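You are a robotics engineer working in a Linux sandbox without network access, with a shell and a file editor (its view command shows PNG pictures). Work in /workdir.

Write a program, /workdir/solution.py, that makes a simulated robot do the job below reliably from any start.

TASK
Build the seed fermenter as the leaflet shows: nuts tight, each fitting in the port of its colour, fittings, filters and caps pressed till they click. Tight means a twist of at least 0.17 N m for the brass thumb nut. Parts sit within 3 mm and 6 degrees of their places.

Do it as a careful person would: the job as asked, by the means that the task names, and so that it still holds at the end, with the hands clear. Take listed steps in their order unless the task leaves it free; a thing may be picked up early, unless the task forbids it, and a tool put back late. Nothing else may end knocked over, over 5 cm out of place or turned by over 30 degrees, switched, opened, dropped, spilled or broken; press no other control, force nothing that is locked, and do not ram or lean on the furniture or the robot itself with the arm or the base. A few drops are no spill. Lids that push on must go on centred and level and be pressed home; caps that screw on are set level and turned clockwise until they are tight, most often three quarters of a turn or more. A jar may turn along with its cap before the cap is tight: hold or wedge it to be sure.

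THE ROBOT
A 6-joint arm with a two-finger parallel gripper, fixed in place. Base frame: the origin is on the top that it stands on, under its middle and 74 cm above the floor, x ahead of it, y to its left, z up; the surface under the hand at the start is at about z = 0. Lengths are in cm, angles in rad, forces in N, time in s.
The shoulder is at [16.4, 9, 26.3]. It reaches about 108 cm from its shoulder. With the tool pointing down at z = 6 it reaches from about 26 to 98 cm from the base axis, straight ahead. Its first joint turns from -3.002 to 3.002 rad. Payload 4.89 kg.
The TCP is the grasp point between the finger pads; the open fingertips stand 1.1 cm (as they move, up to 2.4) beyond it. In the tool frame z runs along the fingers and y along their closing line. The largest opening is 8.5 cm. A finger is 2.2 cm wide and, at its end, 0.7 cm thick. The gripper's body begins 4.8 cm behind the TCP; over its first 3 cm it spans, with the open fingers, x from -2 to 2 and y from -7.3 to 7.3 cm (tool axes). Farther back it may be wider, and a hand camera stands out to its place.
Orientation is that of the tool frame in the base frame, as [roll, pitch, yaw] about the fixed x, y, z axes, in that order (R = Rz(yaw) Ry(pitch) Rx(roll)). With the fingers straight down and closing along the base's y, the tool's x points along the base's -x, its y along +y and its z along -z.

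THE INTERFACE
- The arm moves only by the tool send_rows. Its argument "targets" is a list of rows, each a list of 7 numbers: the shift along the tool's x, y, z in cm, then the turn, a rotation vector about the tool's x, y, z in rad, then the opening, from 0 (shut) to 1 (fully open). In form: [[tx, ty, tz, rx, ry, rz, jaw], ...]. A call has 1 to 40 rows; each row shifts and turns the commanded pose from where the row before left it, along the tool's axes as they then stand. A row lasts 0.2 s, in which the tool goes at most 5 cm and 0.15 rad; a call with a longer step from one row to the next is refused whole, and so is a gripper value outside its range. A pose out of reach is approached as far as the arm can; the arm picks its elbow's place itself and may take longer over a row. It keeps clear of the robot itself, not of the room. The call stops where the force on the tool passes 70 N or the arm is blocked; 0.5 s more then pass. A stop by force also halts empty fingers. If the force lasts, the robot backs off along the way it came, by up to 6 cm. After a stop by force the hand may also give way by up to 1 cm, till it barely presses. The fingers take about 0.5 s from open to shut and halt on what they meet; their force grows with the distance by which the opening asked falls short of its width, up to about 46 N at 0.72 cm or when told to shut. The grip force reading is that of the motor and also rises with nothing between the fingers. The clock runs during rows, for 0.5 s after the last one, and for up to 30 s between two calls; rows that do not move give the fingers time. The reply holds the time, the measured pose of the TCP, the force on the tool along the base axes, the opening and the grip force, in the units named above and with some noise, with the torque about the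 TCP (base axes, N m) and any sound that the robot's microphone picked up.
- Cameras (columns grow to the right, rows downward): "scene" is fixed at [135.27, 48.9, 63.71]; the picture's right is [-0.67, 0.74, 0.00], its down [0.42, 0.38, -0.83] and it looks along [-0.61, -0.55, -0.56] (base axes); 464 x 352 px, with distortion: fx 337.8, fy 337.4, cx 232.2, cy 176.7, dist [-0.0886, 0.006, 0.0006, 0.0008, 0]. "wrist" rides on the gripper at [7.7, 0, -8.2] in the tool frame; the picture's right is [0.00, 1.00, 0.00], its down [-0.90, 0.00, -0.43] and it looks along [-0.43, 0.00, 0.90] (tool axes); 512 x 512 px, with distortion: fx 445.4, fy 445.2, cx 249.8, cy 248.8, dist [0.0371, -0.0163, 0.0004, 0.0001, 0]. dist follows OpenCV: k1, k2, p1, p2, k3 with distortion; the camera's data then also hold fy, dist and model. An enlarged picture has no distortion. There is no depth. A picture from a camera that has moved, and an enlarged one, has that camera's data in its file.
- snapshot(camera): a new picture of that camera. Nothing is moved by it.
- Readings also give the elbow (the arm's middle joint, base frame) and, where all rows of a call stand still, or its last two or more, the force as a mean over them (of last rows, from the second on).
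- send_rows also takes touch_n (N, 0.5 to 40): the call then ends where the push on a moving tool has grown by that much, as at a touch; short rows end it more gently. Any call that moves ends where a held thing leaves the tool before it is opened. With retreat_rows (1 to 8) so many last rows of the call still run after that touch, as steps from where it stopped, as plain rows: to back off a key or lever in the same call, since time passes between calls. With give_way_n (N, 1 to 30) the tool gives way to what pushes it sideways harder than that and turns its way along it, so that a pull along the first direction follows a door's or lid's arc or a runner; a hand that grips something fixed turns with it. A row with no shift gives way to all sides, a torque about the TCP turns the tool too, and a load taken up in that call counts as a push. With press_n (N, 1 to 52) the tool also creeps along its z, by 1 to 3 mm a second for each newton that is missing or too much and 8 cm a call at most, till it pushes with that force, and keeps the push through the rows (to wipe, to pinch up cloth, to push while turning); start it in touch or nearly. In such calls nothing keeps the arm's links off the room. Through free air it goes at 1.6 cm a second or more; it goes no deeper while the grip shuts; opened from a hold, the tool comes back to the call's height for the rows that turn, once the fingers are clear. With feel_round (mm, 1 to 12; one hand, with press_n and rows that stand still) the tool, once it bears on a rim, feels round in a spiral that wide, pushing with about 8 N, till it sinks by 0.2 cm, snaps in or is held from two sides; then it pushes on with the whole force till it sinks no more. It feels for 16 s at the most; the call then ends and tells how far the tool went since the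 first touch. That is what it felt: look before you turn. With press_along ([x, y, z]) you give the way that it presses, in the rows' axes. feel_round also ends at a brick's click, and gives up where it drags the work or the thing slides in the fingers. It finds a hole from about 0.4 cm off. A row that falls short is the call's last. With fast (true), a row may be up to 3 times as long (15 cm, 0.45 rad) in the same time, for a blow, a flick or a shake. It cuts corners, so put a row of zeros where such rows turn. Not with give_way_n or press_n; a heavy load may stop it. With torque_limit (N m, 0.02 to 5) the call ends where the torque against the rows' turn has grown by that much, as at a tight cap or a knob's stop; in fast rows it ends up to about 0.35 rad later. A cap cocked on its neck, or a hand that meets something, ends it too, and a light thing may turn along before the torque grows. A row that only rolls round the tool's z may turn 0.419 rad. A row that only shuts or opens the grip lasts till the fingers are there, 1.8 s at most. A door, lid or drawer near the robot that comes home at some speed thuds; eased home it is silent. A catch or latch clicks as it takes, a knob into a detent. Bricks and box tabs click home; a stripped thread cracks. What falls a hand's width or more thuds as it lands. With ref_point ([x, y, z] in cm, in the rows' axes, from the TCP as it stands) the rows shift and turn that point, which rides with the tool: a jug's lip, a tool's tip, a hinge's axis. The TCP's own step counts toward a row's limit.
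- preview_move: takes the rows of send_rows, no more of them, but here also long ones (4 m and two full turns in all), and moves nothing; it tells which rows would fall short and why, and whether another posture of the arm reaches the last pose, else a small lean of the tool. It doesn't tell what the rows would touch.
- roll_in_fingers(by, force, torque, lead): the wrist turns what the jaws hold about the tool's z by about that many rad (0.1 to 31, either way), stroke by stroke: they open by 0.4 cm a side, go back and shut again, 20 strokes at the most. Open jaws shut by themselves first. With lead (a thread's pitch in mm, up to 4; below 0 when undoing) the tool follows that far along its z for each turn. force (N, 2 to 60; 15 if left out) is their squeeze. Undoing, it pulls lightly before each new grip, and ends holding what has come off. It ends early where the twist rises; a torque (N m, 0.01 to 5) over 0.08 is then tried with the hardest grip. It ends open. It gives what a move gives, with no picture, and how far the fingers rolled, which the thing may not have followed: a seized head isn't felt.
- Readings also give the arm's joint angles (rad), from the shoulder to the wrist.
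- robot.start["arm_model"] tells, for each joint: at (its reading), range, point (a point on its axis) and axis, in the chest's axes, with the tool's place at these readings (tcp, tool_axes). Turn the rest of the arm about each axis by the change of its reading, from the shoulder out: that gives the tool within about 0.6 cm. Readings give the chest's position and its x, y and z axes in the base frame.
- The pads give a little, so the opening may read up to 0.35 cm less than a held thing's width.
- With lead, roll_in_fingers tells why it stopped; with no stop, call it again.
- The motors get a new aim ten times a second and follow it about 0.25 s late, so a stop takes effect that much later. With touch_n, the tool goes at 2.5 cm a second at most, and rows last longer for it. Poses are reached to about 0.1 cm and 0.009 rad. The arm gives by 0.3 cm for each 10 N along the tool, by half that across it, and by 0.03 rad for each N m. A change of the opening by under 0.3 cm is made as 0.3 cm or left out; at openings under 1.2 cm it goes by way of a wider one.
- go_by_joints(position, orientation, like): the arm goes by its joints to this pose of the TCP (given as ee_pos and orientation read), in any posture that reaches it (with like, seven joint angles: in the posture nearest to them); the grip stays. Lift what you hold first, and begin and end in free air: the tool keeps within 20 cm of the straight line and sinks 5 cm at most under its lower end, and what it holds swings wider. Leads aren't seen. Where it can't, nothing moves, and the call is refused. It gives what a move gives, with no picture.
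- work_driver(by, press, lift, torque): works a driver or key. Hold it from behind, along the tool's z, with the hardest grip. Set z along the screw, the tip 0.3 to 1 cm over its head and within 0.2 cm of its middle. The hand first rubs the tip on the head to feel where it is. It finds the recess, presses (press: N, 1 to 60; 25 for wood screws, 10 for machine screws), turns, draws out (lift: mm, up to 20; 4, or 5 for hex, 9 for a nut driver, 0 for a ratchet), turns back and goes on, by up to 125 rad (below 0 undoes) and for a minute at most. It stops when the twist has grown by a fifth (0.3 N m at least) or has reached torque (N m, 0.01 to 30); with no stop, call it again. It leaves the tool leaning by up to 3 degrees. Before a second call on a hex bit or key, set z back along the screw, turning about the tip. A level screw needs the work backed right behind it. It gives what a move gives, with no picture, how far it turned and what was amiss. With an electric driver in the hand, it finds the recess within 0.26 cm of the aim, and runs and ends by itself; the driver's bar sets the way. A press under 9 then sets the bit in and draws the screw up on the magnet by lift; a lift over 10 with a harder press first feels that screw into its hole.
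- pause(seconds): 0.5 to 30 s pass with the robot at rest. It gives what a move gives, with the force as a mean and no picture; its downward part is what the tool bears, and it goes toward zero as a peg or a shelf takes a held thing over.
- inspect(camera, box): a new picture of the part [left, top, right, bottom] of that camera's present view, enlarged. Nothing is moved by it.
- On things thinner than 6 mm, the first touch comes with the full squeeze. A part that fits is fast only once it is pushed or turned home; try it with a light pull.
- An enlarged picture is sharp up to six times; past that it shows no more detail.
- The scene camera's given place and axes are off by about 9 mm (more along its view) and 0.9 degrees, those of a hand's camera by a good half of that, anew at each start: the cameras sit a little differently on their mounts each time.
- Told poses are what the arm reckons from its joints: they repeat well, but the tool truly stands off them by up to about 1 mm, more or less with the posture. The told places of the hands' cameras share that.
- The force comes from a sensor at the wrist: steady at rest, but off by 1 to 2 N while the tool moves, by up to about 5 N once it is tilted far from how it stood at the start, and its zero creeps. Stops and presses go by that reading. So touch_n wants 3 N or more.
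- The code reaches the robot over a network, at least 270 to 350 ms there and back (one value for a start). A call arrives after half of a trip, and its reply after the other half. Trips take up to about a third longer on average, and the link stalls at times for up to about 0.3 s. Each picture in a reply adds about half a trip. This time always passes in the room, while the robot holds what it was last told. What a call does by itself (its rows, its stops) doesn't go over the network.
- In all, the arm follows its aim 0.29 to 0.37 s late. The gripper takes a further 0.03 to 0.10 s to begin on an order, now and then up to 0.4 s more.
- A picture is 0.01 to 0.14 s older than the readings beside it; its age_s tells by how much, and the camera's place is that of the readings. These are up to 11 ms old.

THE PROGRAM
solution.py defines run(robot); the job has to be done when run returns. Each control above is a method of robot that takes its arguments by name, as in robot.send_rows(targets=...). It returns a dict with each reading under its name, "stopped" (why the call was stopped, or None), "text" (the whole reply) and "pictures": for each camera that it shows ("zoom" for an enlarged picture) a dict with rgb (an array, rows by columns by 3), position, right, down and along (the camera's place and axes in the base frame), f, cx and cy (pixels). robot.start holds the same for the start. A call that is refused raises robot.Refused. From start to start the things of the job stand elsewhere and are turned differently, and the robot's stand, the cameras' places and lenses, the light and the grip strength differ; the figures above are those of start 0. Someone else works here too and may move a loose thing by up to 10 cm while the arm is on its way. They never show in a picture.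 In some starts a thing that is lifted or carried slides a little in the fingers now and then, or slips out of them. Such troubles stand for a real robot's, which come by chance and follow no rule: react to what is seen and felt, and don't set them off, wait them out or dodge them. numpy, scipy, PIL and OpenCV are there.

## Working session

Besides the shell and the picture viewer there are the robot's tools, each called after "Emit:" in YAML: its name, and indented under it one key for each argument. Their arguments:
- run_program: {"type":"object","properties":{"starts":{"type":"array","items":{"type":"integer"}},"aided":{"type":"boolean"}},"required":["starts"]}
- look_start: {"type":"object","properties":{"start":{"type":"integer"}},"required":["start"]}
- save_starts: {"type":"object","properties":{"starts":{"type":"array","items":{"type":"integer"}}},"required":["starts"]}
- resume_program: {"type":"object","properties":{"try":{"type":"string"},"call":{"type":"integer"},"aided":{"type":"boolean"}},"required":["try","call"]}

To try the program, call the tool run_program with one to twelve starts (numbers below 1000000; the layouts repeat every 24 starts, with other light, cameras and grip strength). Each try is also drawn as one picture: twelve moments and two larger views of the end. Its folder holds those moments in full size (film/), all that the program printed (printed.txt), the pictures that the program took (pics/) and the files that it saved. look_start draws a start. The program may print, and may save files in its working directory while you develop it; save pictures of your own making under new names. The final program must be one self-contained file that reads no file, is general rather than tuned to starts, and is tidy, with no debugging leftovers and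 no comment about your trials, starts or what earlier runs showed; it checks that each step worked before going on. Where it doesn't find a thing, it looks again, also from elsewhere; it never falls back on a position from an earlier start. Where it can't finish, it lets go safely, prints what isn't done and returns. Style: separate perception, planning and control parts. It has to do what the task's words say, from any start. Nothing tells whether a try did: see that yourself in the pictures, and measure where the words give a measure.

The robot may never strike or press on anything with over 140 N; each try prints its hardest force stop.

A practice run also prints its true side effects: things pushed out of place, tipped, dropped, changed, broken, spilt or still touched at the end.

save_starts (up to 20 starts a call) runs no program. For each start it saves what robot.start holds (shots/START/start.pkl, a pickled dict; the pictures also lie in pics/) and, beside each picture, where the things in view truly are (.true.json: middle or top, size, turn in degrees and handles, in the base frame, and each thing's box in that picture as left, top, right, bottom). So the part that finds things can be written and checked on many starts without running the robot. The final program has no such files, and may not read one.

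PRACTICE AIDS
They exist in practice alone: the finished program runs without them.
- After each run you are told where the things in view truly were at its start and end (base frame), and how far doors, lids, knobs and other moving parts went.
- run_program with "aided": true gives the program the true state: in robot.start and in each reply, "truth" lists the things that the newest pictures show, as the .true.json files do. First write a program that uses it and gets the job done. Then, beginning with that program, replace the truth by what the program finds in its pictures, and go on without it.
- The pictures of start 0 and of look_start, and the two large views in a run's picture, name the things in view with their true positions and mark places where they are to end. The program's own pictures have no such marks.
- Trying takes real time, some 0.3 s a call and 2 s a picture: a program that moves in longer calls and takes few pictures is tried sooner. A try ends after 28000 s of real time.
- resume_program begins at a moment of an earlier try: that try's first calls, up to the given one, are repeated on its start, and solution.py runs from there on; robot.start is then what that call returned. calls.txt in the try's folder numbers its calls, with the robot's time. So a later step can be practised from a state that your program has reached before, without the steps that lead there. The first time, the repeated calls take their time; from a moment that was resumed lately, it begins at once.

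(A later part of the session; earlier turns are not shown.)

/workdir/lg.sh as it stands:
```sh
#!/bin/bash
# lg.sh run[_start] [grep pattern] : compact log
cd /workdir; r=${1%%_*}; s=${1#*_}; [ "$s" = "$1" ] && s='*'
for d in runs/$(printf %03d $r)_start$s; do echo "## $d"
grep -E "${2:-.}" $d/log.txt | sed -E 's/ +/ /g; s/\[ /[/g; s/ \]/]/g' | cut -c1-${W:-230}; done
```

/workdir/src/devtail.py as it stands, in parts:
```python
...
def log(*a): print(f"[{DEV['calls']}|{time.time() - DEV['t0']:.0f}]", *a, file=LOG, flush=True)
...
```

```bash
cd /workdir && python3 - <<'EOF'
import re,glob,numpy as np,collections
Q=collections.defaultdict(list)
for s in (0,1,4,7,8,9,11):
    for l in open(f'runs/027_start{s}/log.txt'):
        m=re.match(r'\[(\d+)\|.*in hand (.*) q (.*)>(.*) d \[(.*)\]',l)
        if m:
            d=np.array(m[5].split(),float); Q[m[2]].append(float(m[4]))
            if np.abs(d[:3]).max()>0.09 or np.abs(d[3:]).max()>1.5: print(s,m[1],m[2],m[3],m[4],d.tolist())
for k,v in Q.items(): print(k,np.percentile(v,[0,50,100]).round(2),end='; ')
EOF
W=200 ./lg.sh 27_8 | awk '/CHECKPOINT 12/{f=1} f' | sed -E 's/ T \[[^]]*\]//' | grep -vE "attitudes" | grep -B12 -A14 -m1 TROUBLE
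```

```text
0 90 turbine 0.55 0.64 [0.08, 0.0, 0.01, -0.02, 2.62, 0.2]
0 174 seal ring 0.51 0.79 [-0.19, -0.03, 0.02, 0.12, 0.5, 0.78]
0 496 oxygen probe 0.44 0.48 [0.07, -0.03, -0.05, -0.09, 4.1, 0.0]
0 502 oxygen probe 0.48 0.54 [-0.11, -0.01, 0.14, 0.12, -3.33, -0.0]
0 647 sample cap 0.54 0.80 [0.19, 0.06, -0.15, -0.03, 2.3, 0.0]
1 100 impeller 0.22 0.43 [-0.18, 0.08, 0.3, -0.07, 1.74, 1.56]
1 102 impeller 0.48 0.65 [0.13, 0.05, -0.18, -0.07, -0.47, -1.15]
1 147 seal ring 0.32 0.44 [0.05, -0.03, 0.19, 0.01, -9.76, 1.23]
1 151 seal ring 0.51 0.61 [-0.49, -0.08, 0.76, 0.02, 6.78, 4.52]
1 211 thumb nut 0.22 0.73 [0.06, -0.01, 0.18, 0.0, 0.87, -0.0]
1 413 blanking bung 0.40 0.80 [-0.0, 0.01, 0.26, 0.03, 0.11, -0.0]
4 207 thumb nut 0.57 0.66 [0.17, -0.0, -0.17, 0.0, 1.43, -0.0]
4 235 thumb nut 0.62 0.62 [0.04, -0.0, -0.04, -0.0, 1.73, -0.0]
4 248 thumb nut 0.58 0.64 [0.18, 0.03, -0.25, -0.01, 1.94, 0.0]
4 278 thumb nut 0.10 0.69 [0.35, 0.01, -0.01, -0.0, 1.73, 0.0]
4 291 thumb nut 0.60 0.65 [0.2, -0.02, -0.19, -0.01, 1.99, 0.0]
7 214 thumb nut 0.47 0.65 [0.13, 0.06, -0.1, -0.0, 2.12, -0.0]
7 441 blanking bung 0.60 0.66 [-0.09, 0.01, 0.23, -0.0, 6.36, -0.0]
7 522 oxygen probe 0.27 0.43 [-0.16, 0.04, -0.7, -0.12, 6.92, -0.02]
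7 524 oxygen probe 0.34 0.52 [0.31, 0.01, -0.35, 0.1, -5.33, -0.0]
8 446 thumb nut 0.31 0.49 [0.06, -0.01, 0.2, -0.01, 5.27, 0.0]
8 448 thumb nut 0.16 0.57 [-0.45, 0.03, 0.2, -0.01, -33.92, 0.0]
8 476 thumb nut 0.36 0.52 [0.21, 0.0, 0.1, -0.01, 8.17, 0.0]
8 478 thumb nut 0.24 0.35 [-0.08, 0.01, 0.34, -0.0, -21.7, 0.0]
8 518 thumb nut 0.35 0.52 [0.26, -0.03, -0.03, -0.03, 8.91, -0.0]
9 101 impeller 0.52 0.62 [0.11, 0.04, -0.14, -0.04, 0.35, -0.41]
9 226 thumb nut 0.46 0.71 [0.14, 0.06, -0.12, 0.01, 1.68, 0.0]
9 441 acidity probe 0.58 0.66 [-0.08, 0.0, 0.14, 0.19, 0.91, 0.0]
9 472 oxygen probe 0.47 0.51 [0.11, -0.03, -0.19, 0.2, -0.48, -0.0]
9 620 sample cap 0.48 0.58 [0.16, 0.01, -0.05, -0.01, 7.71, -0.0]
9 622 sample cap 0.59 0.88 [0.03, 0.0, -0.13, 0.01, -5.6, -0.0]
turbine [0.61 0.68 0.76]; sleeve [0.63 0.85 0.9 ]; impeller [0.43 0.67 0.75]; spindle cap [0.75 0.88 0.96]; seal ring [0.44 0.78 0.87]; head plate [0.88 0.92 0.95]; thumb nut [0.35 0.65 0.74]; blanking bung [0.66 0.77 0.81]; acidity probe [0.55 0.64 0.68]; oxygen probe [0.43 0.51 0.55]; temperature sensor [0.6  0.76 0.82]; air sparger [0.62 0.72 0.78]; sample pipe [0.63 0.79 0.87]; condenser [0.69 0.76 0.82]; sample cap [0.58 0.77 0.88]; inlet filter [0.74 0.82 0.86]; exhaust filter [0.71 0.78 0.87]; [398|1658] send_rows 16 [0. 0. 0.1] {'torque_limit': 0.08} -> z 17.02 F [-0.5, -0.4, 0.7] o 2.37 g 19.2 stopped in row 3: the torque grew by the amount asked; the commanded p 
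[400|1694] roll_in_fingers 1 [0 0 0] {'by': 6.0, 'force': 15, 'torque': 0.25, 'lead': 1.0} -> z 17.01 F [-0.91, -0.01, 0.99] o 3.51 g 0.1 the twist at the wrist rose to the torq
[402|1696] gauge thumb nut -0.07 lean 0.9 q [0.77 0.76 0.32 0.31] [([64.9, 3.4, 14.8], [14.0, 15.7], 0)]
[402|1696] == CHECKPOINT 16 tighten thumb nut real 1696s t 856.1
[405|1698] fit head plate [405] q 0.89 d [-0.038 -0.026 -0.039 -0.066 0.047 0.229] at [70.885 0.608 12.838 0.217 0.6 -178.475]
[408|1702] send_rows 4 [0. 0.07 1.6] {'touch_n': 6} -> z 17.23 F [-1.1, -0.7, 0.8] o 3.26 g 0.0 
[410|1713] send_rows 16 [0. 0. 0.1] {'torque_limit': 0.08} -> z 17.24 F [-1.2, 0.8, 0.5] o 2.33 g 16.5 stopped in row 3: the torque grew by the amount asked; the commanded p 
[412|1753] roll_in_fingers 1 [0 0 0] {'by': 6.0, 'force': 15, 'torque': 0.25, 'lead': 1.0} -> z 17.27 F [-1.06, -0.34, 0.58] o 3.55 g 0.1 the twist at the wrist rose to the torqu
[414|1754] gauge thumb nut None q [0.33 0.28 0.24 0.14] [([76.8, 3.7, 14.8], [14.0, 15.7], 0)]
[416|1758] gauge thumb nut None q [0.3 0.28 0.29 0.25] [([76.8, 3.7, 14.8], [14.0, 15.7], 0)]
[418|1762] gauge thumb nut None q [0.3 0.29 0.26 0.26] [([76.8, 3.7, 14.8], [14.0, 15.7], 0)]
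[420|1767] gauge thumb nut None q [0.7 0.24 0.21 0.18] [([76.8, 3.7, 14.8], [14.0, 15.7], 0)]
[420|1767] !! TROUBLE the thumb nut is not where it was
[424|1771] gauge thumb nut None q [0.78 0.29 0.26 0.2] [([76.8, 3.7, 14.8], [14.0, 15.7], 0)]
[426|1774] gauge thumb nut None q [0.31 0.3 0.31 0.26] [([76.8, 3.7, 14.8], [14.0, 15.7], 0)]
[428|1777] gauge thumb nut None q [0.29 0.3 0.27 0.15] [([76.8, 3.7, 14.8], [14.0, 15.7], 0)]
[430|1782] gauge thumb nut None q [0.76 0.35 0.28 0.28] [([76.8, 3.7, 14.8], [14.0, 15.7], 0)]
[430|1782] !! TROUBLE the thumb nut is not where it was
[437|1818] EXAMINE thumb nut [76.9 3.6 14.9] lean 1 low 14.09 q 0.81 [('brass thumb nut', [71.1, -5.8, 14.8], 0), ('brass thumb nut', [64.9, 3.4, 14.8], 0), ('brass thumb nut', [76.8, 3.7, 14.8], 0)]
[437|1819] grasp thumb nut yaw -128 tilt 1 1.0s
[440|1825] fit thumb nut [440] q 0.64 d [-0.024 -0.044 -0.031 0. 0. 0.] at [76.854 3.569 14.065 0.378 -0.831 2.306]
[442|1828] send_rows 5 [0.05 0. 1.84] {'touch_n': 6} -> z 17.04 F [-0.8, -0.4, 1.0] o 3.63 g 0.2 
[443|1829] fit thumb nut [443] q 0.69 d [-0.014 0.037 0.041 0. 0. 0.] at [76.839 3.607 14.107 0.378 -0.831 2.306]
[443|1829] fit thumb nut [440, 443] q 0.58 d [0.001 -0.023 -0.025 0. 0. 0.] at [76.84 3.584 14.082 0.378 -0.831 2.306]
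[445|1842] send_rows 3 [-0.03 -0.01 -2.5] {} -> z 19.10 F [-2.5, -1.2, -19.1] o 2.41 g 40.7 
[446|1845] in hand thumb nut q 0.31>0.49 d [0.06 -0.01 0.2 -0.01 5.27 0.]
[447|1854] send_rows 1 [0.19 0.08 -1.99] {} -> z 21.22 F [-2.6, -1.0, -23.3] o 2.37 g 40.6 
```

```bash
cd /workdir && for s in 0 1 4 7 8 9; do echo "== $s $(grep calibrate runs/027_start$s/log.txt | sed -E 's/ +/ /g; s/array//g' | cut -c1-200)"; grep -E "fit (vessel|head plate) \[[0-9]+(, [0-9]+)?\]" runs/027_start$s/log.txt | sed -E 's/.*fit (.).* q ([0-9.]+) .* at \[ *([-0-9.]+) +([-0-9.]+) +([-0-9.]+) .*/\1\5/' | sed -E 's/([0-9]\.[0-9][0-9])[0-9]/\1/; s/h12//' | tr '\n' ' '; echo; grep "gauge" runs/027_start$s/log.txt | sed -E 's/.*gauge ([a-z ]*) (None|[-0-9.]+).*/\1:\2/; s/[a-z]* ([a-z]{3})[a-z]*:/\1:/' | tr '\n' ' '; echo; done
```

```text
== 0 [28|41] calibrate [ 0.208 -0.167 0.281 0.427 -0.353 0.393] [([ 93.196, -9.912, 0.124, 0. , 0. , -179.39 ]), ([ 72.074, -1.472, 0.135, 0. , 0. , 172.202])] q 0.82
v0.12 v0.12 v0.12 v0.12 v0.14 v0.16 v0.13 v0.12 v0.14 v0.15 v0.15 h0.12 h0.11 h0.11 .92 .90 .89 .90 .90 .91 .91 .92 .92 .91 .94 .90 .89 .89 .90 .91 .91 .91 .91 .9 .89 .90 .93 .92 .91 .90 .91 .90 .88 .89 .90 .90 .90 .90 .90 
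turbine:0.00 sleeve:0.03 impeller:0.03 cap:0.13 rin:0.06 pla:0.07 nut:0.59 nut:0.56 nut:0.54 nut:0.15 nut:0.23 nut:0.25 nut:-0.16 nut:0.05 nut:0.08 nut:-0.08 nut:-0.11 nut:-0.03 bun:0.00 pro:0.09 pro:0.01 sen:0.01 spa:-0.00 pip:0.08 pip:0.04 condenser:0.01 cap:-0.09 fil:0.08 fil:-0.05 fil:0.14 fil:0.02 
== 1 [23|33] calibrate [-0.014 -0.201 0.133 -0.276 -0.066 0.542] [([ 90.958, -7.055, 0.06 , 0. , 0. , -154.727]), ([ 71.07 , -7.472, 0.035, 0. , 0. , -176.937])] q 0.81
v0.06 v0.06 v0.05 v0.05 v0.06 v0.06 v0.07 v0.09 v0.06 v0.02 v0.07 h0.05 h0.06 h0.07 .86 .86 .86 .88 .86 .85 .87 .86 .87 .90 .92 .89 .87 .85 .86 .86 .87 .87 .86 .86 .87 .86 .85 .84 .85 .84 .85 .85 .83 .84 .87 .86 .87 .86 .87 
turbine:0.09 sleeve:0.19 impeller:0.06 cap:0.11 rin:0.07 pla:0.08 nut:0.59 nut:0.66 nut:0.57 nut:0.13 nut:0.18 nut:0.26 nut:-0.03 nut:-0.03 nut:-0.01 nut:0.03 nut:-0.00 nut:0.04 bun:-0.06 pro:0.01 pro:0.08 sen:0.06 spa:0.01 pip:0.04 condenser:0.02 cap:-0.07 fil:0.09 fil:-0.04 fil:0.00 
== 4 [23|34] calibrate [-0.282 0.072 -0.035 0.322 -0.263 0.305] [([ 90.683, -6.554, 0.042, 0. , 0. , -171.154]), ([ 70.906, -2.234, 0.074, 0. , 0. , -179.205])] q 0.79
v0.07 v0.07 v0.07 v0.07 v0.09 v0.13 v0.10 v0.09 v0.08 v0.08 v0.08 h0.06 h0.05 h0.05 .85 .83 .83 .83 .82 .84 .84 .85 
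turbine:-0.09 sleeve:0.11 impeller:-0.04 cap:0.10 rin:0.03 pla:0.06 nut:0.49 
== 7 [23|33] calibrate [ 0.158 -0.112 1.034 -0.462 -0.136 -0.285] [([ 92.565, -1.828, 0.019, 0. , 0. , 179.385]), ([ 69.39 , -0.835, 0.002, 0. , 0. , 175.511])] q 0.82
v0.02 v0.04 v0.03 v0.03 v0.02 v0.03 v0.02 v0.02 v0.01 v0.01 v0.02 h0.01 h0.02 h0.02 .84 .84 .85 .85 .83 .83 .83 .83 .82 .83 .88 .83 .82 .82 .81 .81 .80 .80 .79 .80 .81 .81 .80 .80 .79 .79 .79 .80 .79 .80 .82 .81 .81 .81 .82 
turbine:0.11 sleeve:0.04 impeller:0.12 cap:0.13 rin:0.06 pla:0.09 nut:0.57 nut:0.65 nut:0.61 nut:0.28 nut:0.17 nut:0.18 nut:-0.04 nut:0.08 nut:0.09 nut:0.00 nut:-0.05 nut:-0.10 bun:0.35 bun:-0.04 pro:0.04 pro:0.07 sen:0.11 spa:0.02 pip:0.15 pip:0.03 condenser:0.06 cap:-0.03 fil:-0.04 fil:-0.03 
== 8 [23|34] calibrate [-0.193 0.074 -0.076 0.398 -0.299 0.04 ] [([ 89.916, -4.175, 0.082, 0. , 0. , -160.278]), ([ 71.031, 0.684, 0.065, 0. , 0. , -177.8 ])] q 0.77
v0.09 v0.10 v0.11 v0.11 v0.12 v0.13 v0.12 v0.11 v0.11 v0.12 v0.12 h0.09 h0.08 h0.08 v0.09 h0.08 h0.09 h0.09 .90 .91 .86 .88 .88 .88 .85 .83 .88 .86 .87 .85 .87 .83 .83 .84 
turbine:-0.07 sleeve:0.10 impeller:0.04 cap:0.07 rin:-0.04 pla:0.10 nut:0.62 nut:0.61 nut:0.53 nut:0.08 nut:0.11 nut:0.27 nut:-0.03 nut:0.20 nut:0.15 nut:-0.07 nut:None nut:None nut:None nut:None nut:None nut:None nut:None nut:None 
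== 9 [23|33] calibrate [ 0.017 0.154 -0.134 0.137 0.209 0.788] [([ 90.861, -4.322, 0.008, 0. , 0. , -167.054]), ([ 70.739, -0.057, 0.004, 0. , 0. , -172.823])] q 0.79
v0.03 v0.05 v0.01 v0.01 v0.02 v0.04 v0.02 v0.02 v0.03 v0.04 v0.04 h0.01 h0.00 h0.00 .81 .81 .81 .82 .82 .81 .81 .80 .83 .80 .84 .82 .80 .81 .79 .80 .81 .79 .77 .77 .78 .78 .79 .79 .79 .78 .78 .79 .78 .79 .80 .80 .78 .78 .78 
turbine:-0.00 sleeve:0.11 impeller:0.10 cap:0.15 rin:0.04 pla:0.07 nut:0.56 nut:0.55 nut:0.55 nut:0.25 nut:0.25 nut:0.25 nut:-0.14 nut:0.14 nut:0.03 nut:-0.09 nut:0.03 nut:0.01 bun:-0.03 pro:0.09 pro:0.16 pro:0.01 sen:-0.01 spa:0.04 pip:-0.01 condenser:0.02 cap:0.03 fil:-0.06 fil:-0.02 
```

```bash
cd /workdir; ls; wc -l src/*.py
```

```text
an1.py
bak
base.py
build.sh
cal1.py
cal2.py
cal3.py
cal4.py
cal5.py
cal6.py
cfg.json
dev.py
dev2.py
e1.py
ed.py
idstat.py
lg.sh
mont.py
mount0.pkl
pics
runs
shots
solution.py
src
start0
t1.py
t2.py
t3.py
t4.py
t5.py
t6.py
t7.py
t8.py
v
x1.py
x2.py
x3.py
x4.py
   131 src/devtail.py
    89 src/kin.py
    91 src/p0_head.py
   316 src/p1_parts.py
   415 src/p2_vision.py
   309 src/p3_plan.py
   115 src/p4_control.py
   339 src/p5_job.py
   348 src/p6_build.py
   203 src/vis.py
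  2356 total
```

```bash
cd /workdir; cat src/p0_head.py src/p1_parts.py
```

```text
"""Builds the seed fermenter of the leaflet.

The program has five parts: what is known of the parts, perception (their edges are fitted to pictures
of the wrist camera), planning (reach and clearance), control (moves and touches) and the job itself.
Lengths are in cm, angles in rad, forces in N. A pose is a 4 x 4 matrix, in the base frame unless named otherwise.
"""
from dataclasses import dataclass
from functools import cached_property
from itertools import product

import cv2
import numpy as np
from scipy.optimize import linear_sum_assignment
from scipy.spatial.transform import Rotation

UP = np.array([0.0, 0.0, 1.0])
inverse, norm = np.linalg.inv, np.linalg.norm


class Trouble(Exception):
    """A step did not work out."""


class Lost(Trouble):
    """A thing is nowhere to be found."""


class Missing(Trouble):
    """A thing is not where it was last seen."""

    def __init__(self, thing, how='is not where it was'):
        super().__init__(f'the {thing.kind.name} {how}')
        self.thing = thing


def turn(vector):
    return cv2.Rodrigues(np.array(vector, float))[0]


def turn_between(a, b):
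    """Rotation vector, in the base axes, that takes pose a's axes to pose b's."""
    return Rotation.from_matrix(b[:3, :3] @ a[:3, :3].T).as_rotvec()


def frame(position=(0, 0, 0), axes=np.eye(3)):
    pose = np.eye(4)
    pose[:3, :3], pose[:3, 3] = axes, position
    return pose


def upright(position, yaw=0.0):
    return frame(position, turn(yaw * UP))


def moved(pose, shift=(0, 0, 0), spin=(0, 0, 0), pivot=None):
    """The pose turned about the pivot (its own origin if none is given), then shifted."""
    pivot = pose[:3, 3] if pivot is None else pivot
    axes = turn(spin)
    return frame(pivot + axes @ (pose[:3, 3] - pivot) + shift, axes @ pose[:3, :3])


def apply(pose, points):
    return np.asarray(points, float) @ pose[:3, :3].T + pose[:3, 3]


def unit(vector):
    return np.asarray(vector, float) / max(norm(vector), 1e-9)


def polar(radius, angle):
    return radius * np.cos(angle), radius * np.sin(angle)


def wrap(angle, period=2 * np.pi):
    return (angle + period / 2) % period - period / 2


def yaw_of(pose):
    return np.arctan2(pose[1, 0] - pose[0, 1], pose[0, 0] + pose[1, 1])


def levelled(pose):
    """Only the pose's place and turn on the bench."""
    return upright(pose[:3, 3] * (1, 1, 0), yaw_of(pose))


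def lean_of(pose):
    """Rotation vector that stands the pose's z axis upright."""
    return unit(np.cross(pose[:3, 2], UP)) * np.arccos(np.clip(pose[2, 2], -1, 1))


# ------------------------------------------------------------------------------------------------
# The parts
# ------------------------------------------------------------------------------------------------

class Shape:
    """Upright round bodies (x, y, outline of (radius, height)), drawn circles (x, y, z, radius) and straight edges.

    Screens are further bodies that hide what lies behind them but have no edges of their own.
    """

    def __init__(self, bodies, circles=(), lines=(), screens=()):
        self.bodies = [(x, y, np.array(outline, float)) for x, y, outline in bodies]
        self.drawn = len(circles)
        self.circles = list(circles) + [(x, y, z, r) for x, y, outline in self.bodies for r, z in outline]
        self.lines = [(np.array(a, float), np.array(b, float)) for a, b in lines]
        self.cones = np.array([(x, y, *a, *b) for x, y, outline in list(bodies) + list(screens)
                               for a, b in zip(outline, outline[1:]) if b[1] - a[1] > 0.03]).reshape(-1, 6)

    def outline_edges(self, eye):
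        """The straight sides of the bodies, as an eye at this place sees them."""
        for x, y, outline in self.bodies:
            far, toward = np.hypot(eye[0] - x, eye[1] - y), np.arctan2(eye[1] - y, eye[0] - x)
            for (r0, z0), (r1, z1) in zip(outline, outline[1:]):
                if z1 - z0 > 0.2:
                    cosine = (r0 + (r1 - r0) / (z1 - z0) * (eye[2] - z0)) / max(far, 1e-6)
                    for angle in toward + np.arccos(cosine) * np.array([1, -1]) if abs(cosine) < 0.98 else ():
                        yield np.r_[polar(r0, angle), z0] + [x, y, 0], np.r_[polar(r1, angle), z1] + [x, y, 0]

    def edges(self, eye, gap):
        """Points about gap apart, and their tangents, on the edges that an eye at this place can see."""
        points, tangents, lifts = [], [], []
        for index, (x, y, z, r) in enumerate(self.circles):
            a = np.linspace(0, 2 * np.pi, int(np.clip(2 * np.pi * r / gap, 14, 100)), endpoint=False)
            points.append(np.c_[x + r * np.cos(a), y + r * np.sin(a), z + 0 * a])
            tangents.append(np.c_[-np.sin(a), np.cos(a), 0 * a])
            lifts.append(np.full(len(a), 0.12 * np.sign(eye[2] - z) * (index < self.drawn)))
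        for a, b in self.lines + list(self.outline_edges(eye)):
            count = int(np.clip(norm(b - a) / gap, 1, 40))
            points.append(a + np.outer((np.arange(count) + 0.5) / count, b - a))
            tangents.append(np.tile(unit(b - a), (count, 1)))
            lifts.append(np.zeros(count))
        points, tangents = np.vstack(points), np.vstack(tangents)
        seen = ~self.hides(points + np.outer(np.concatenate(lifts), UP), eye, -0.012)
        return points[seen], tangents[seen]

    def hides(self, points, eye, margin):
        """Which of the points lie behind the shape, grown by the margin, for an eye at this place."""
        x, y, r0, z0, r1, z1 = self.cones.T[:, :, None]
        rx, ry, rz = (eye - points).T
        rz = np.where(abs(rz) < 1e-6, 1e-6, rz)
        dx, dy, z = points[:, 0] - x, points[:, 1] - y, points[:, 2]
        a, b = (z0 - margin - z) / rz, (z1 + margin - z) / rz
        first, last = np.maximum(np.minimum(a, b), 0), np.minimum(np.maximum(a, b), 1)
        nearest = np.clip(-(dx * rx + dy * ry) / np.maximum(rx * rx + ry * ry, 1e-9), first, last)
        inside = np.zeros(dx.shape, bool)
        for t in (nearest, first, last):
            radius = r0 + (r1 - r0) * np.clip((z + t * rz - z0) / (z1 - z0), 0, 1) + margin
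            inside |= np.hypot(dx + t * rx, dy + t * ry) < radius
        return (inside & (first < last)).any(0)


def lathe(outline, circles=(), lines=()):
    """A shape that is round about its z axis; circles are given as (radius, height)."""
    return Shape([(0, 0, outline)], [(0, 0, z, r) for r, z in circles], lines)


def blades(count, *edges):
    return [(turn(angle * UP) @ a, turn(angle * UP) @ b)
            for angle in np.arange(count) * 2 * np.pi / count for a, b in edges]


@dataclass(frozen=True, eq=False)
class Kind:
    """What is known of a part. Heights are in its own frame: from its foot, or from a fitting's shoulder."""
    name: str
    shape: Shape
    colour: str
    patch: tuple             # inner radius, outer radius and height of a face of that colour
    signs: tuple             # circles (radius, height) by which it is spotted from above
    bulk: tuple              # rings (x, y, inner radius, outer radius, bottom, top) that it fills
    width: float = 0.0       # between the fingers
    grip: float = 0.0        # height down to which the fingertips may reach
    wall: float = 0.0        # distance of the grasp from its axis
    rest: float = 0.0        # height of its frame above the bench before it is fitted
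    period: float = 0.0      # turn after which it looks the same; 0 if it is round
    most_lean: int = 180     # in degrees; 90 if it is the same upside down
    waist: tuple = (0, 0)    # heights between which it has that width
    whole: Shape = None      # its shape out of the rack, where more of it shows

    @cached_property
    def bottom(self):
        return min(ring[4] for ring in self.bulk)

    @cached_property
    def top(self):
        return max(ring[5] for ring in self.bulk)

    @cached_property
    def radius(self):
        return max(np.hypot(ring[0], ring[1]) + ring[3] for ring in self.bulk)

    @cached_property
    def is_plain(self):
        """Whether it is nowhere wider than at its waist."""
        return self.radius < self.width / 2 + 0.1

    @cached_property
    def heart(self):
        """The middle of its coloured body."""
        return UP * (np.mean(self.waist) if self.is_plain else self.top / 2)

    @cached_property
    def size(self):
        """Half the length of that body."""
        return max(self.radius, np.ptp(self.waist) / 2)

    @cached_property
    def reach(self):
        """How far it reaches from there."""
        return max(np.hypot(np.hypot(x, y) + r, z - self.heart[2]) for x, y, _, r, *ends in self.bulk for z in ends)

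    @cached_property
    def skin(self):
        """Points all over it, as balls of no size."""
        return np.array([(x + outer * np.cos(angle), y + outer * np.sin(angle), z, 0)
                         for x, y, _, outer, bottom, top in self.bulk
                         for z in np.linspace(bottom, top, int((top - bottom) / 1.5) + 2)
                         for angle in np.linspace(0, 2 * np.pi, int(4 * outer) + 10, endpoint=False)])


def stack(*steps):
    """Bulk of solid cylinders (radius, bottom, top) on the axis."""
    return tuple((0, 0, 0, *step) for step in steps)


STUDS = [polar(6.6, angle) for angle in np.radians([90, 205, 335])]
PORTS = [polar(3.5, angle) for angle in np.radians(np.arange(0, 360, 60))]
COLLAR, SPINDLE_TOP, RIM, POST_TOP, STUD_TOP = 3.9, 11.5, 12.1, 12.7, 15.0
NUT_SEAT, THREAD_PITCH = 14.0, 0.1
PLATE_THICKNESS, BOSS_TOP = 1.2, 3.4
RACK_TOP, RACK_PITCH = 9.15, 4.4

SPINDLE = lathe([(0.3, COLLAR), (0.3, SPINDLE_TOP - 0.11), (0.19, SPINDLE_TOP)])
STUD_OUTLINE = [(0.3, POST_TOP), (0.3, STUD_TOP - 0.1), (0.2, STUD_TOP)]

VESSEL = Kind(
    'vessel',
    Shape([(0, 0, [(8.0, 0.1), (8.0, 2.43), (7.72, 2.75)]), SPINDLE.bodies[0]]
          + [(x, y, [(0.5, 2.75), (0.5, POST_TOP)] + STUD_OUTLINE) for x, y in STUDS],
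          [(0, 0, RIM, 5.08), (0, 0, 3.37, 4.81), (0, 0, COLLAR, 0.77)]),
    'white', (5.8, 7.6, 2.75), ((8.0, 2.4), (4.81, 3.4)),
    stack((8.0, 0, 3.4), (0.3, 0, SPINDLE_TOP)) + ((0, 0, 4.8, 5.1, 0, RIM),)
    + tuple((x, y, 0, r, 0, top) for x, y in STUDS for r, top in ((0.5, POST_TOP), (0.3, STUD_TOP))),
    period=2 * np.pi)

TURBINE = Kind(
    'turbine',
    lathe([(0.75, 0.03), (0.75, 1.14), (1.49, 1.14), (1.49, 1.26), (0.75, 1.26), (0.75, 2.37)], [(0.333, 2.3)],
          blades(6, *[((0.95, y, 1.64), (2.1, y, 1.64)) for y in (-0.075, 0.075)])),
    'steel', (0.8, 1.4, 1.26), ((0.75, 2.4), (0.35, 2.3), (1.49, 1.26)), stack((0.75, 0, 2.4), (2.1, 0.7, 1.66)),
    width=1.5, grip=1.8, most_lean=90, waist=(1.7, 2.4), period=np.pi / 3)

SLEEVE = Kind(
    'sleeve', lathe([(0.75, 0.05), (0.75, 1.98)], [(0.333, 1.9)]),
    'white', (0.45, 0.7, 2.0), ((0.75, 2.0), (0.35, 1.9)), stack((0.75, 0, 2.0)),
    width=1.5, grip=1.1, most_lean=90, waist=(0, 2.0))

IMPELLER = Kind(
    'impeller',
    lathe([(0.75, 0.05), (0.75, 2.38)], [(0.333, 2.3)],
          blades(3, ((0.8, 0.62, 1.64), (2.2, 0.62, 1.64)), ((0.8, -0.61, 0.77), (2.2, -0.61, 0.77)),
                 ((2.2, -0.61, 0.77), (2.2, 0.62, 1.64)))),
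    'teal', (0.4, 0.75, 2.4), ((0.75, 2.4), (0.35, 2.3)), stack((0.75, 0, 2.4), (2.3, 0.7, 1.7)),
    width=1.5, grip=1.82, most_lean=90, waist=(1.7, 2.4), period=2 * np.pi / 3)

SPINDLE_CAP = Kind(
    'spindle cap', lathe([(0.75, 0.05), (0.75, 1.3), (0.63, 1.41)], [(0.35, 0.05)]),
    'purple', (0, 0.65, 1.4), ((0.75, 1.3),), stack((0.75, 0, 1.4)), width=1.5, grip=0.3, waist=(0, 1.3))

SEAL = Kind(
    'seal ring',
    Shape([], [(0, 0, 0.68, 5.35), (0, 0, 1.1, 5.35), (0, 0, 1.1, 4.3), (0, 0, 0.0, 4.3)],
          screens=[(*polar(4.825, angle), [(0.5, 0.7), (0.5, 1.05)]) for angle in np.radians(np.arange(0, 360, 8))]),
    'red', (4.4, 5.2, 1.15), ((5.35, 1.0), (4.3, 1.1)), ((0, 0, 4.3, 5.35, 0, 1.2),),
    width=1.05, grip=0.25, waist=(0.2, 1.1), wall=4.825)

PLATE = Kind(
    'head plate',
    Shape([(0, 0, [(1.1, PLATE_THICKNESS), (1.1, BOSS_TOP - 0.03)])],
          [(x, y, PLATE_THICKNESS, r) for x, y in PORTS for r in (1.197, 0.77)]
          + [(x, y, PLATE_THICKNESS - 0.08, 0.367) for x, y in STUDS],
          screens=[(0, 0, [(5.8, 0), (5.8, 1.0)])]
          + [(k * x, k * y, [(r, 0), (r, 1.0)]) for x, y in STUDS for k, r in ((0.6, 3.1), (0.85, 1.95), (1, 1.25))]),
    'beige', (1.2, 5.6, PLATE_THICKNESS), ((5.75, PLATE_THICKNESS), (1.1, BOSS_TOP)),
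    stack((5.8, 0, PLATE_THICKNESS), (1.1, 0, BOSS_TOP))
    + tuple((k * x, k * y, 0, r, 0, PLATE_THICKNESS) for x, y in STUDS for k, r in ((0.7, 2.7), (1, 1.25))),
    width=2.2, grip=1.6, waist=(PLATE_THICKNESS, BOSS_TOP), period=2 * np.pi)

NUT = Kind(
    'thumb nut', lathe([(0.68, 0.03), (0.68, 0.6), (1.19, 0.68), (1.195, 1.55)], [(0.356, 1.63), (0.356, 0.08)]),
    'brass', (0.45, 1.1, 1.65), ((1.2, 1.55), (0.36, 1.63)), stack((0.7, 0, 0.6), (1.2, 0.6, 1.7)),
    width=2.4, grip=0.5, waist=(0.6, 1.6))


def fitting(name, colour, shaft, head, stem=None):
    """A fitting with a coloured head of this height on a shaft, and a stem (radius, height) on top."""
    outline = [(0.847, 0.03), (0.847, head - 0.1)]
    bulk = ((0.6, shaft[0][1] if shaft else -1.2, 0), (0.85, 0, head))
    if stem:
        outline += [(stem[0], head), (stem[0], head + stem[1] - 0.08)]
        bulk += ((stem[0], head, head + stem[1]),)
    return Kind(name, lathe(outline), colour, (0.55, 0.8, head), ((0.85, head - 0.1),), stack(*bulk), width=1.7,
                grip=max(head - 1.9, 0.6), rest=RACK_TOP, waist=(0, head),
                whole=lathe(shaft + [(0.6, -1.2), (0.6, 0)] + outline))


BUNG = fitting('blanking bung', 'black', [], 2.4)
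ACIDITY_PROBE = fitting('acidity probe', 'red', [(0.3, -8.1), (0.57, -7.2), (0.57, -1.25)], 3.0, (0.5, 0.93))
OXYGEN_PROBE = fitting('oxygen probe', 'blue', [(0.57, -8.1), (0.57, -1.25)], 3.0, (0.5, 0.93))
SENSOR = fitting('temperature sensor', 'yellow', [(0.25, -7.9), (0.25, -1.25)], 2.6, (0.5, 0.93))
SPARGER = fitting('air sparger', 'green', [(0.45, -8.3), (0.45, -6.9), (0.3, -6.8), (0.3, -1.25)], 4.0, (0.3, 1.03))
SAMPLE_PIPE = fitting('sample pipe', 'orange', [(0.3, -8.3), (0.3, -1.25)], 3.0, (0.3, 1.03))
PORT_FITTINGS = (BUNG, ACIDITY_PROBE, OXYGEN_PROBE, SENSOR, SPARGER, SAMPLE_PIPE)

FINNED = ([(0.8, 0.03)]
          + [(r, 0.5 + 0.5 * fin + dz) for fin in range(8) for r, dz in ((0.8, 0), (1.09, 0), (1.09, 0.16), (0.8, 0.16))]
          + [(0.8, 4.5), (0.3, 4.6), (0.3, 5.5)])
CONDENSER = Kind(
    'condenser', lathe(FINNED), 'steel', (0.35, 1.0, 4.4), ((1.09, 4.15), (0.8, 4.5), (0.3, 5.5)),
    stack((0.5, -1.2, 0), (1.1, 0, 4.6), (0.3, 4.6, 5.6)), width=2.2, grip=2.0, rest=RACK_TOP, waist=(0.5, 4.2),
    whole=lathe([(0.5, -1.2), (0.5, 0)] + FINNED))


def air_filter(name, colour, neck, radius, face):
    shape = lathe([(neck, 0.03), (neck, 1.18), (radius, 1.18), (radius, 1.9), (0.28, 2.06), (0.28, 2.9)],
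                  [(face, 2.06), (0.42, 2.06), (0.33, 0.05)])
    return Kind(name, shape, colour, (face, radius, 2.0), ((radius, 1.9),),
                stack((neck, 0, 1.1), (radius, 1.0, 2.1), (0.3, 2.1, 3.0)), width=2 * radius, grip=0.8,
                waist=(1.15, 1.95))


INLET_FILTER = air_filter('inlet filter', 'green', 0.655, 1.3, 1.0)
EXHAUST_FILTER = air_filter('exhaust filter', 'white', 0.7, 1.7, 1.375)
SAMPLE_CAP = Kind(
    'sample cap', lathe([(0.7, 0.05), (0.7, 1.47), (0.55, 1.61)], [(0.35, 0.05)]),
    'orange', (0, 0.6, 1.6), ((0.7, 1.45),), stack((0.7, 0, 1.6)), width=1.4, grip=0.4, waist=(0, 1.5))

RACK = Kind(
    'rack', Shape([], screens=[(x, 0, [(1.4, RACK_TOP - 1), (1.4, RACK_TOP - 0.05)]) for x in np.arange(-14, 15, 2.0)]),
    'black', (0, 0, 0), (),
    tuple((x, 0, 0, r, 0, top) for x in np.arange(-14, 15, 2.0) for r, top in ((2.4, RACK_TOP), (4.0, 1.0))))

ALL_PARTS = (VESSEL, PLATE, SEAL, IMPELLER, SPINDLE_CAP, *PORT_FITTINGS[1:], CONDENSER, BUNG,
             INLET_FILTER, SAMPLE_CAP, NUT, NUT, NUT, EXHAUST_FILTER, SLEEVE, TURBINE)


@dataclass(eq=False)
class Thing:
    """One part in the room. Its pose is None while its place is not known."""
    kind: Kind
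    pose: np.ndarray = None
    mounted: bool = False
    slot: np.ndarray = None       # where it hung in the rack
    last_seen: np.ndarray = None  # where on the bench it was before it went astray

    @property
    def middle(self):
        return apply(self.pose, (0, 0, (max(self.kind.bottom, 0) + self.kind.top) / 2))

    @property
    def highest(self):
        return apply(self.pose, self.kind.skin[:, :3])[:, 2].max()

    @property
    def lowest(self):
        return apply(self.pose, self.kind.skin[:, :3])[:, 2].min()

    @property
    def leans(self):
        return self.pose[2, 2] < np.cos(0.1)

    @property
    def shape(self):
        return self.kind.whole if self.kind.whole and self.leans else self.kind.shape

    def gaps(self, balls):
        """The gap between the thing and each of these balls (x, y, z, radius); for far ones, a lower bound."""
        kind = self.kind
        local = (balls[:, :3] - self.pose[:3, 3]) @ self.pose[:3, :3]
        gaps = norm(local, axis=1) - np.hypot(kind.radius, max(kind.top, -kind.bottom))
        near = gaps - balls[:, 3] < 4
        if near.any():
            x, y, inner, outer, bottom, top = np.array(kind.bulk).T[:, :, None]
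            px, py, pz = local[near].T
            far = np.hypot(px - x, py - y)
            across, along = np.maximum(inner - far, far - outer), np.maximum(bottom - pz, pz - top)
            gaps[near] = (np.hypot(np.maximum(across, 0), np.maximum(along, 0))
                          + np.minimum(np.maximum(across, along), 0)).min(0)
        return gaps - balls[:, 3]


@dataclass
class Seat:
    """Where a part belongs: a pose in its holder's frame, and how far above that the two first meet."""
    holder: Thing
    local: np.ndarray
    entry: float

    @property
    def pose(self):
        return self.holder.pose @ self.local

    def height(self, pose):
        return (inverse(self.pose) @ pose)[2, 3]
```

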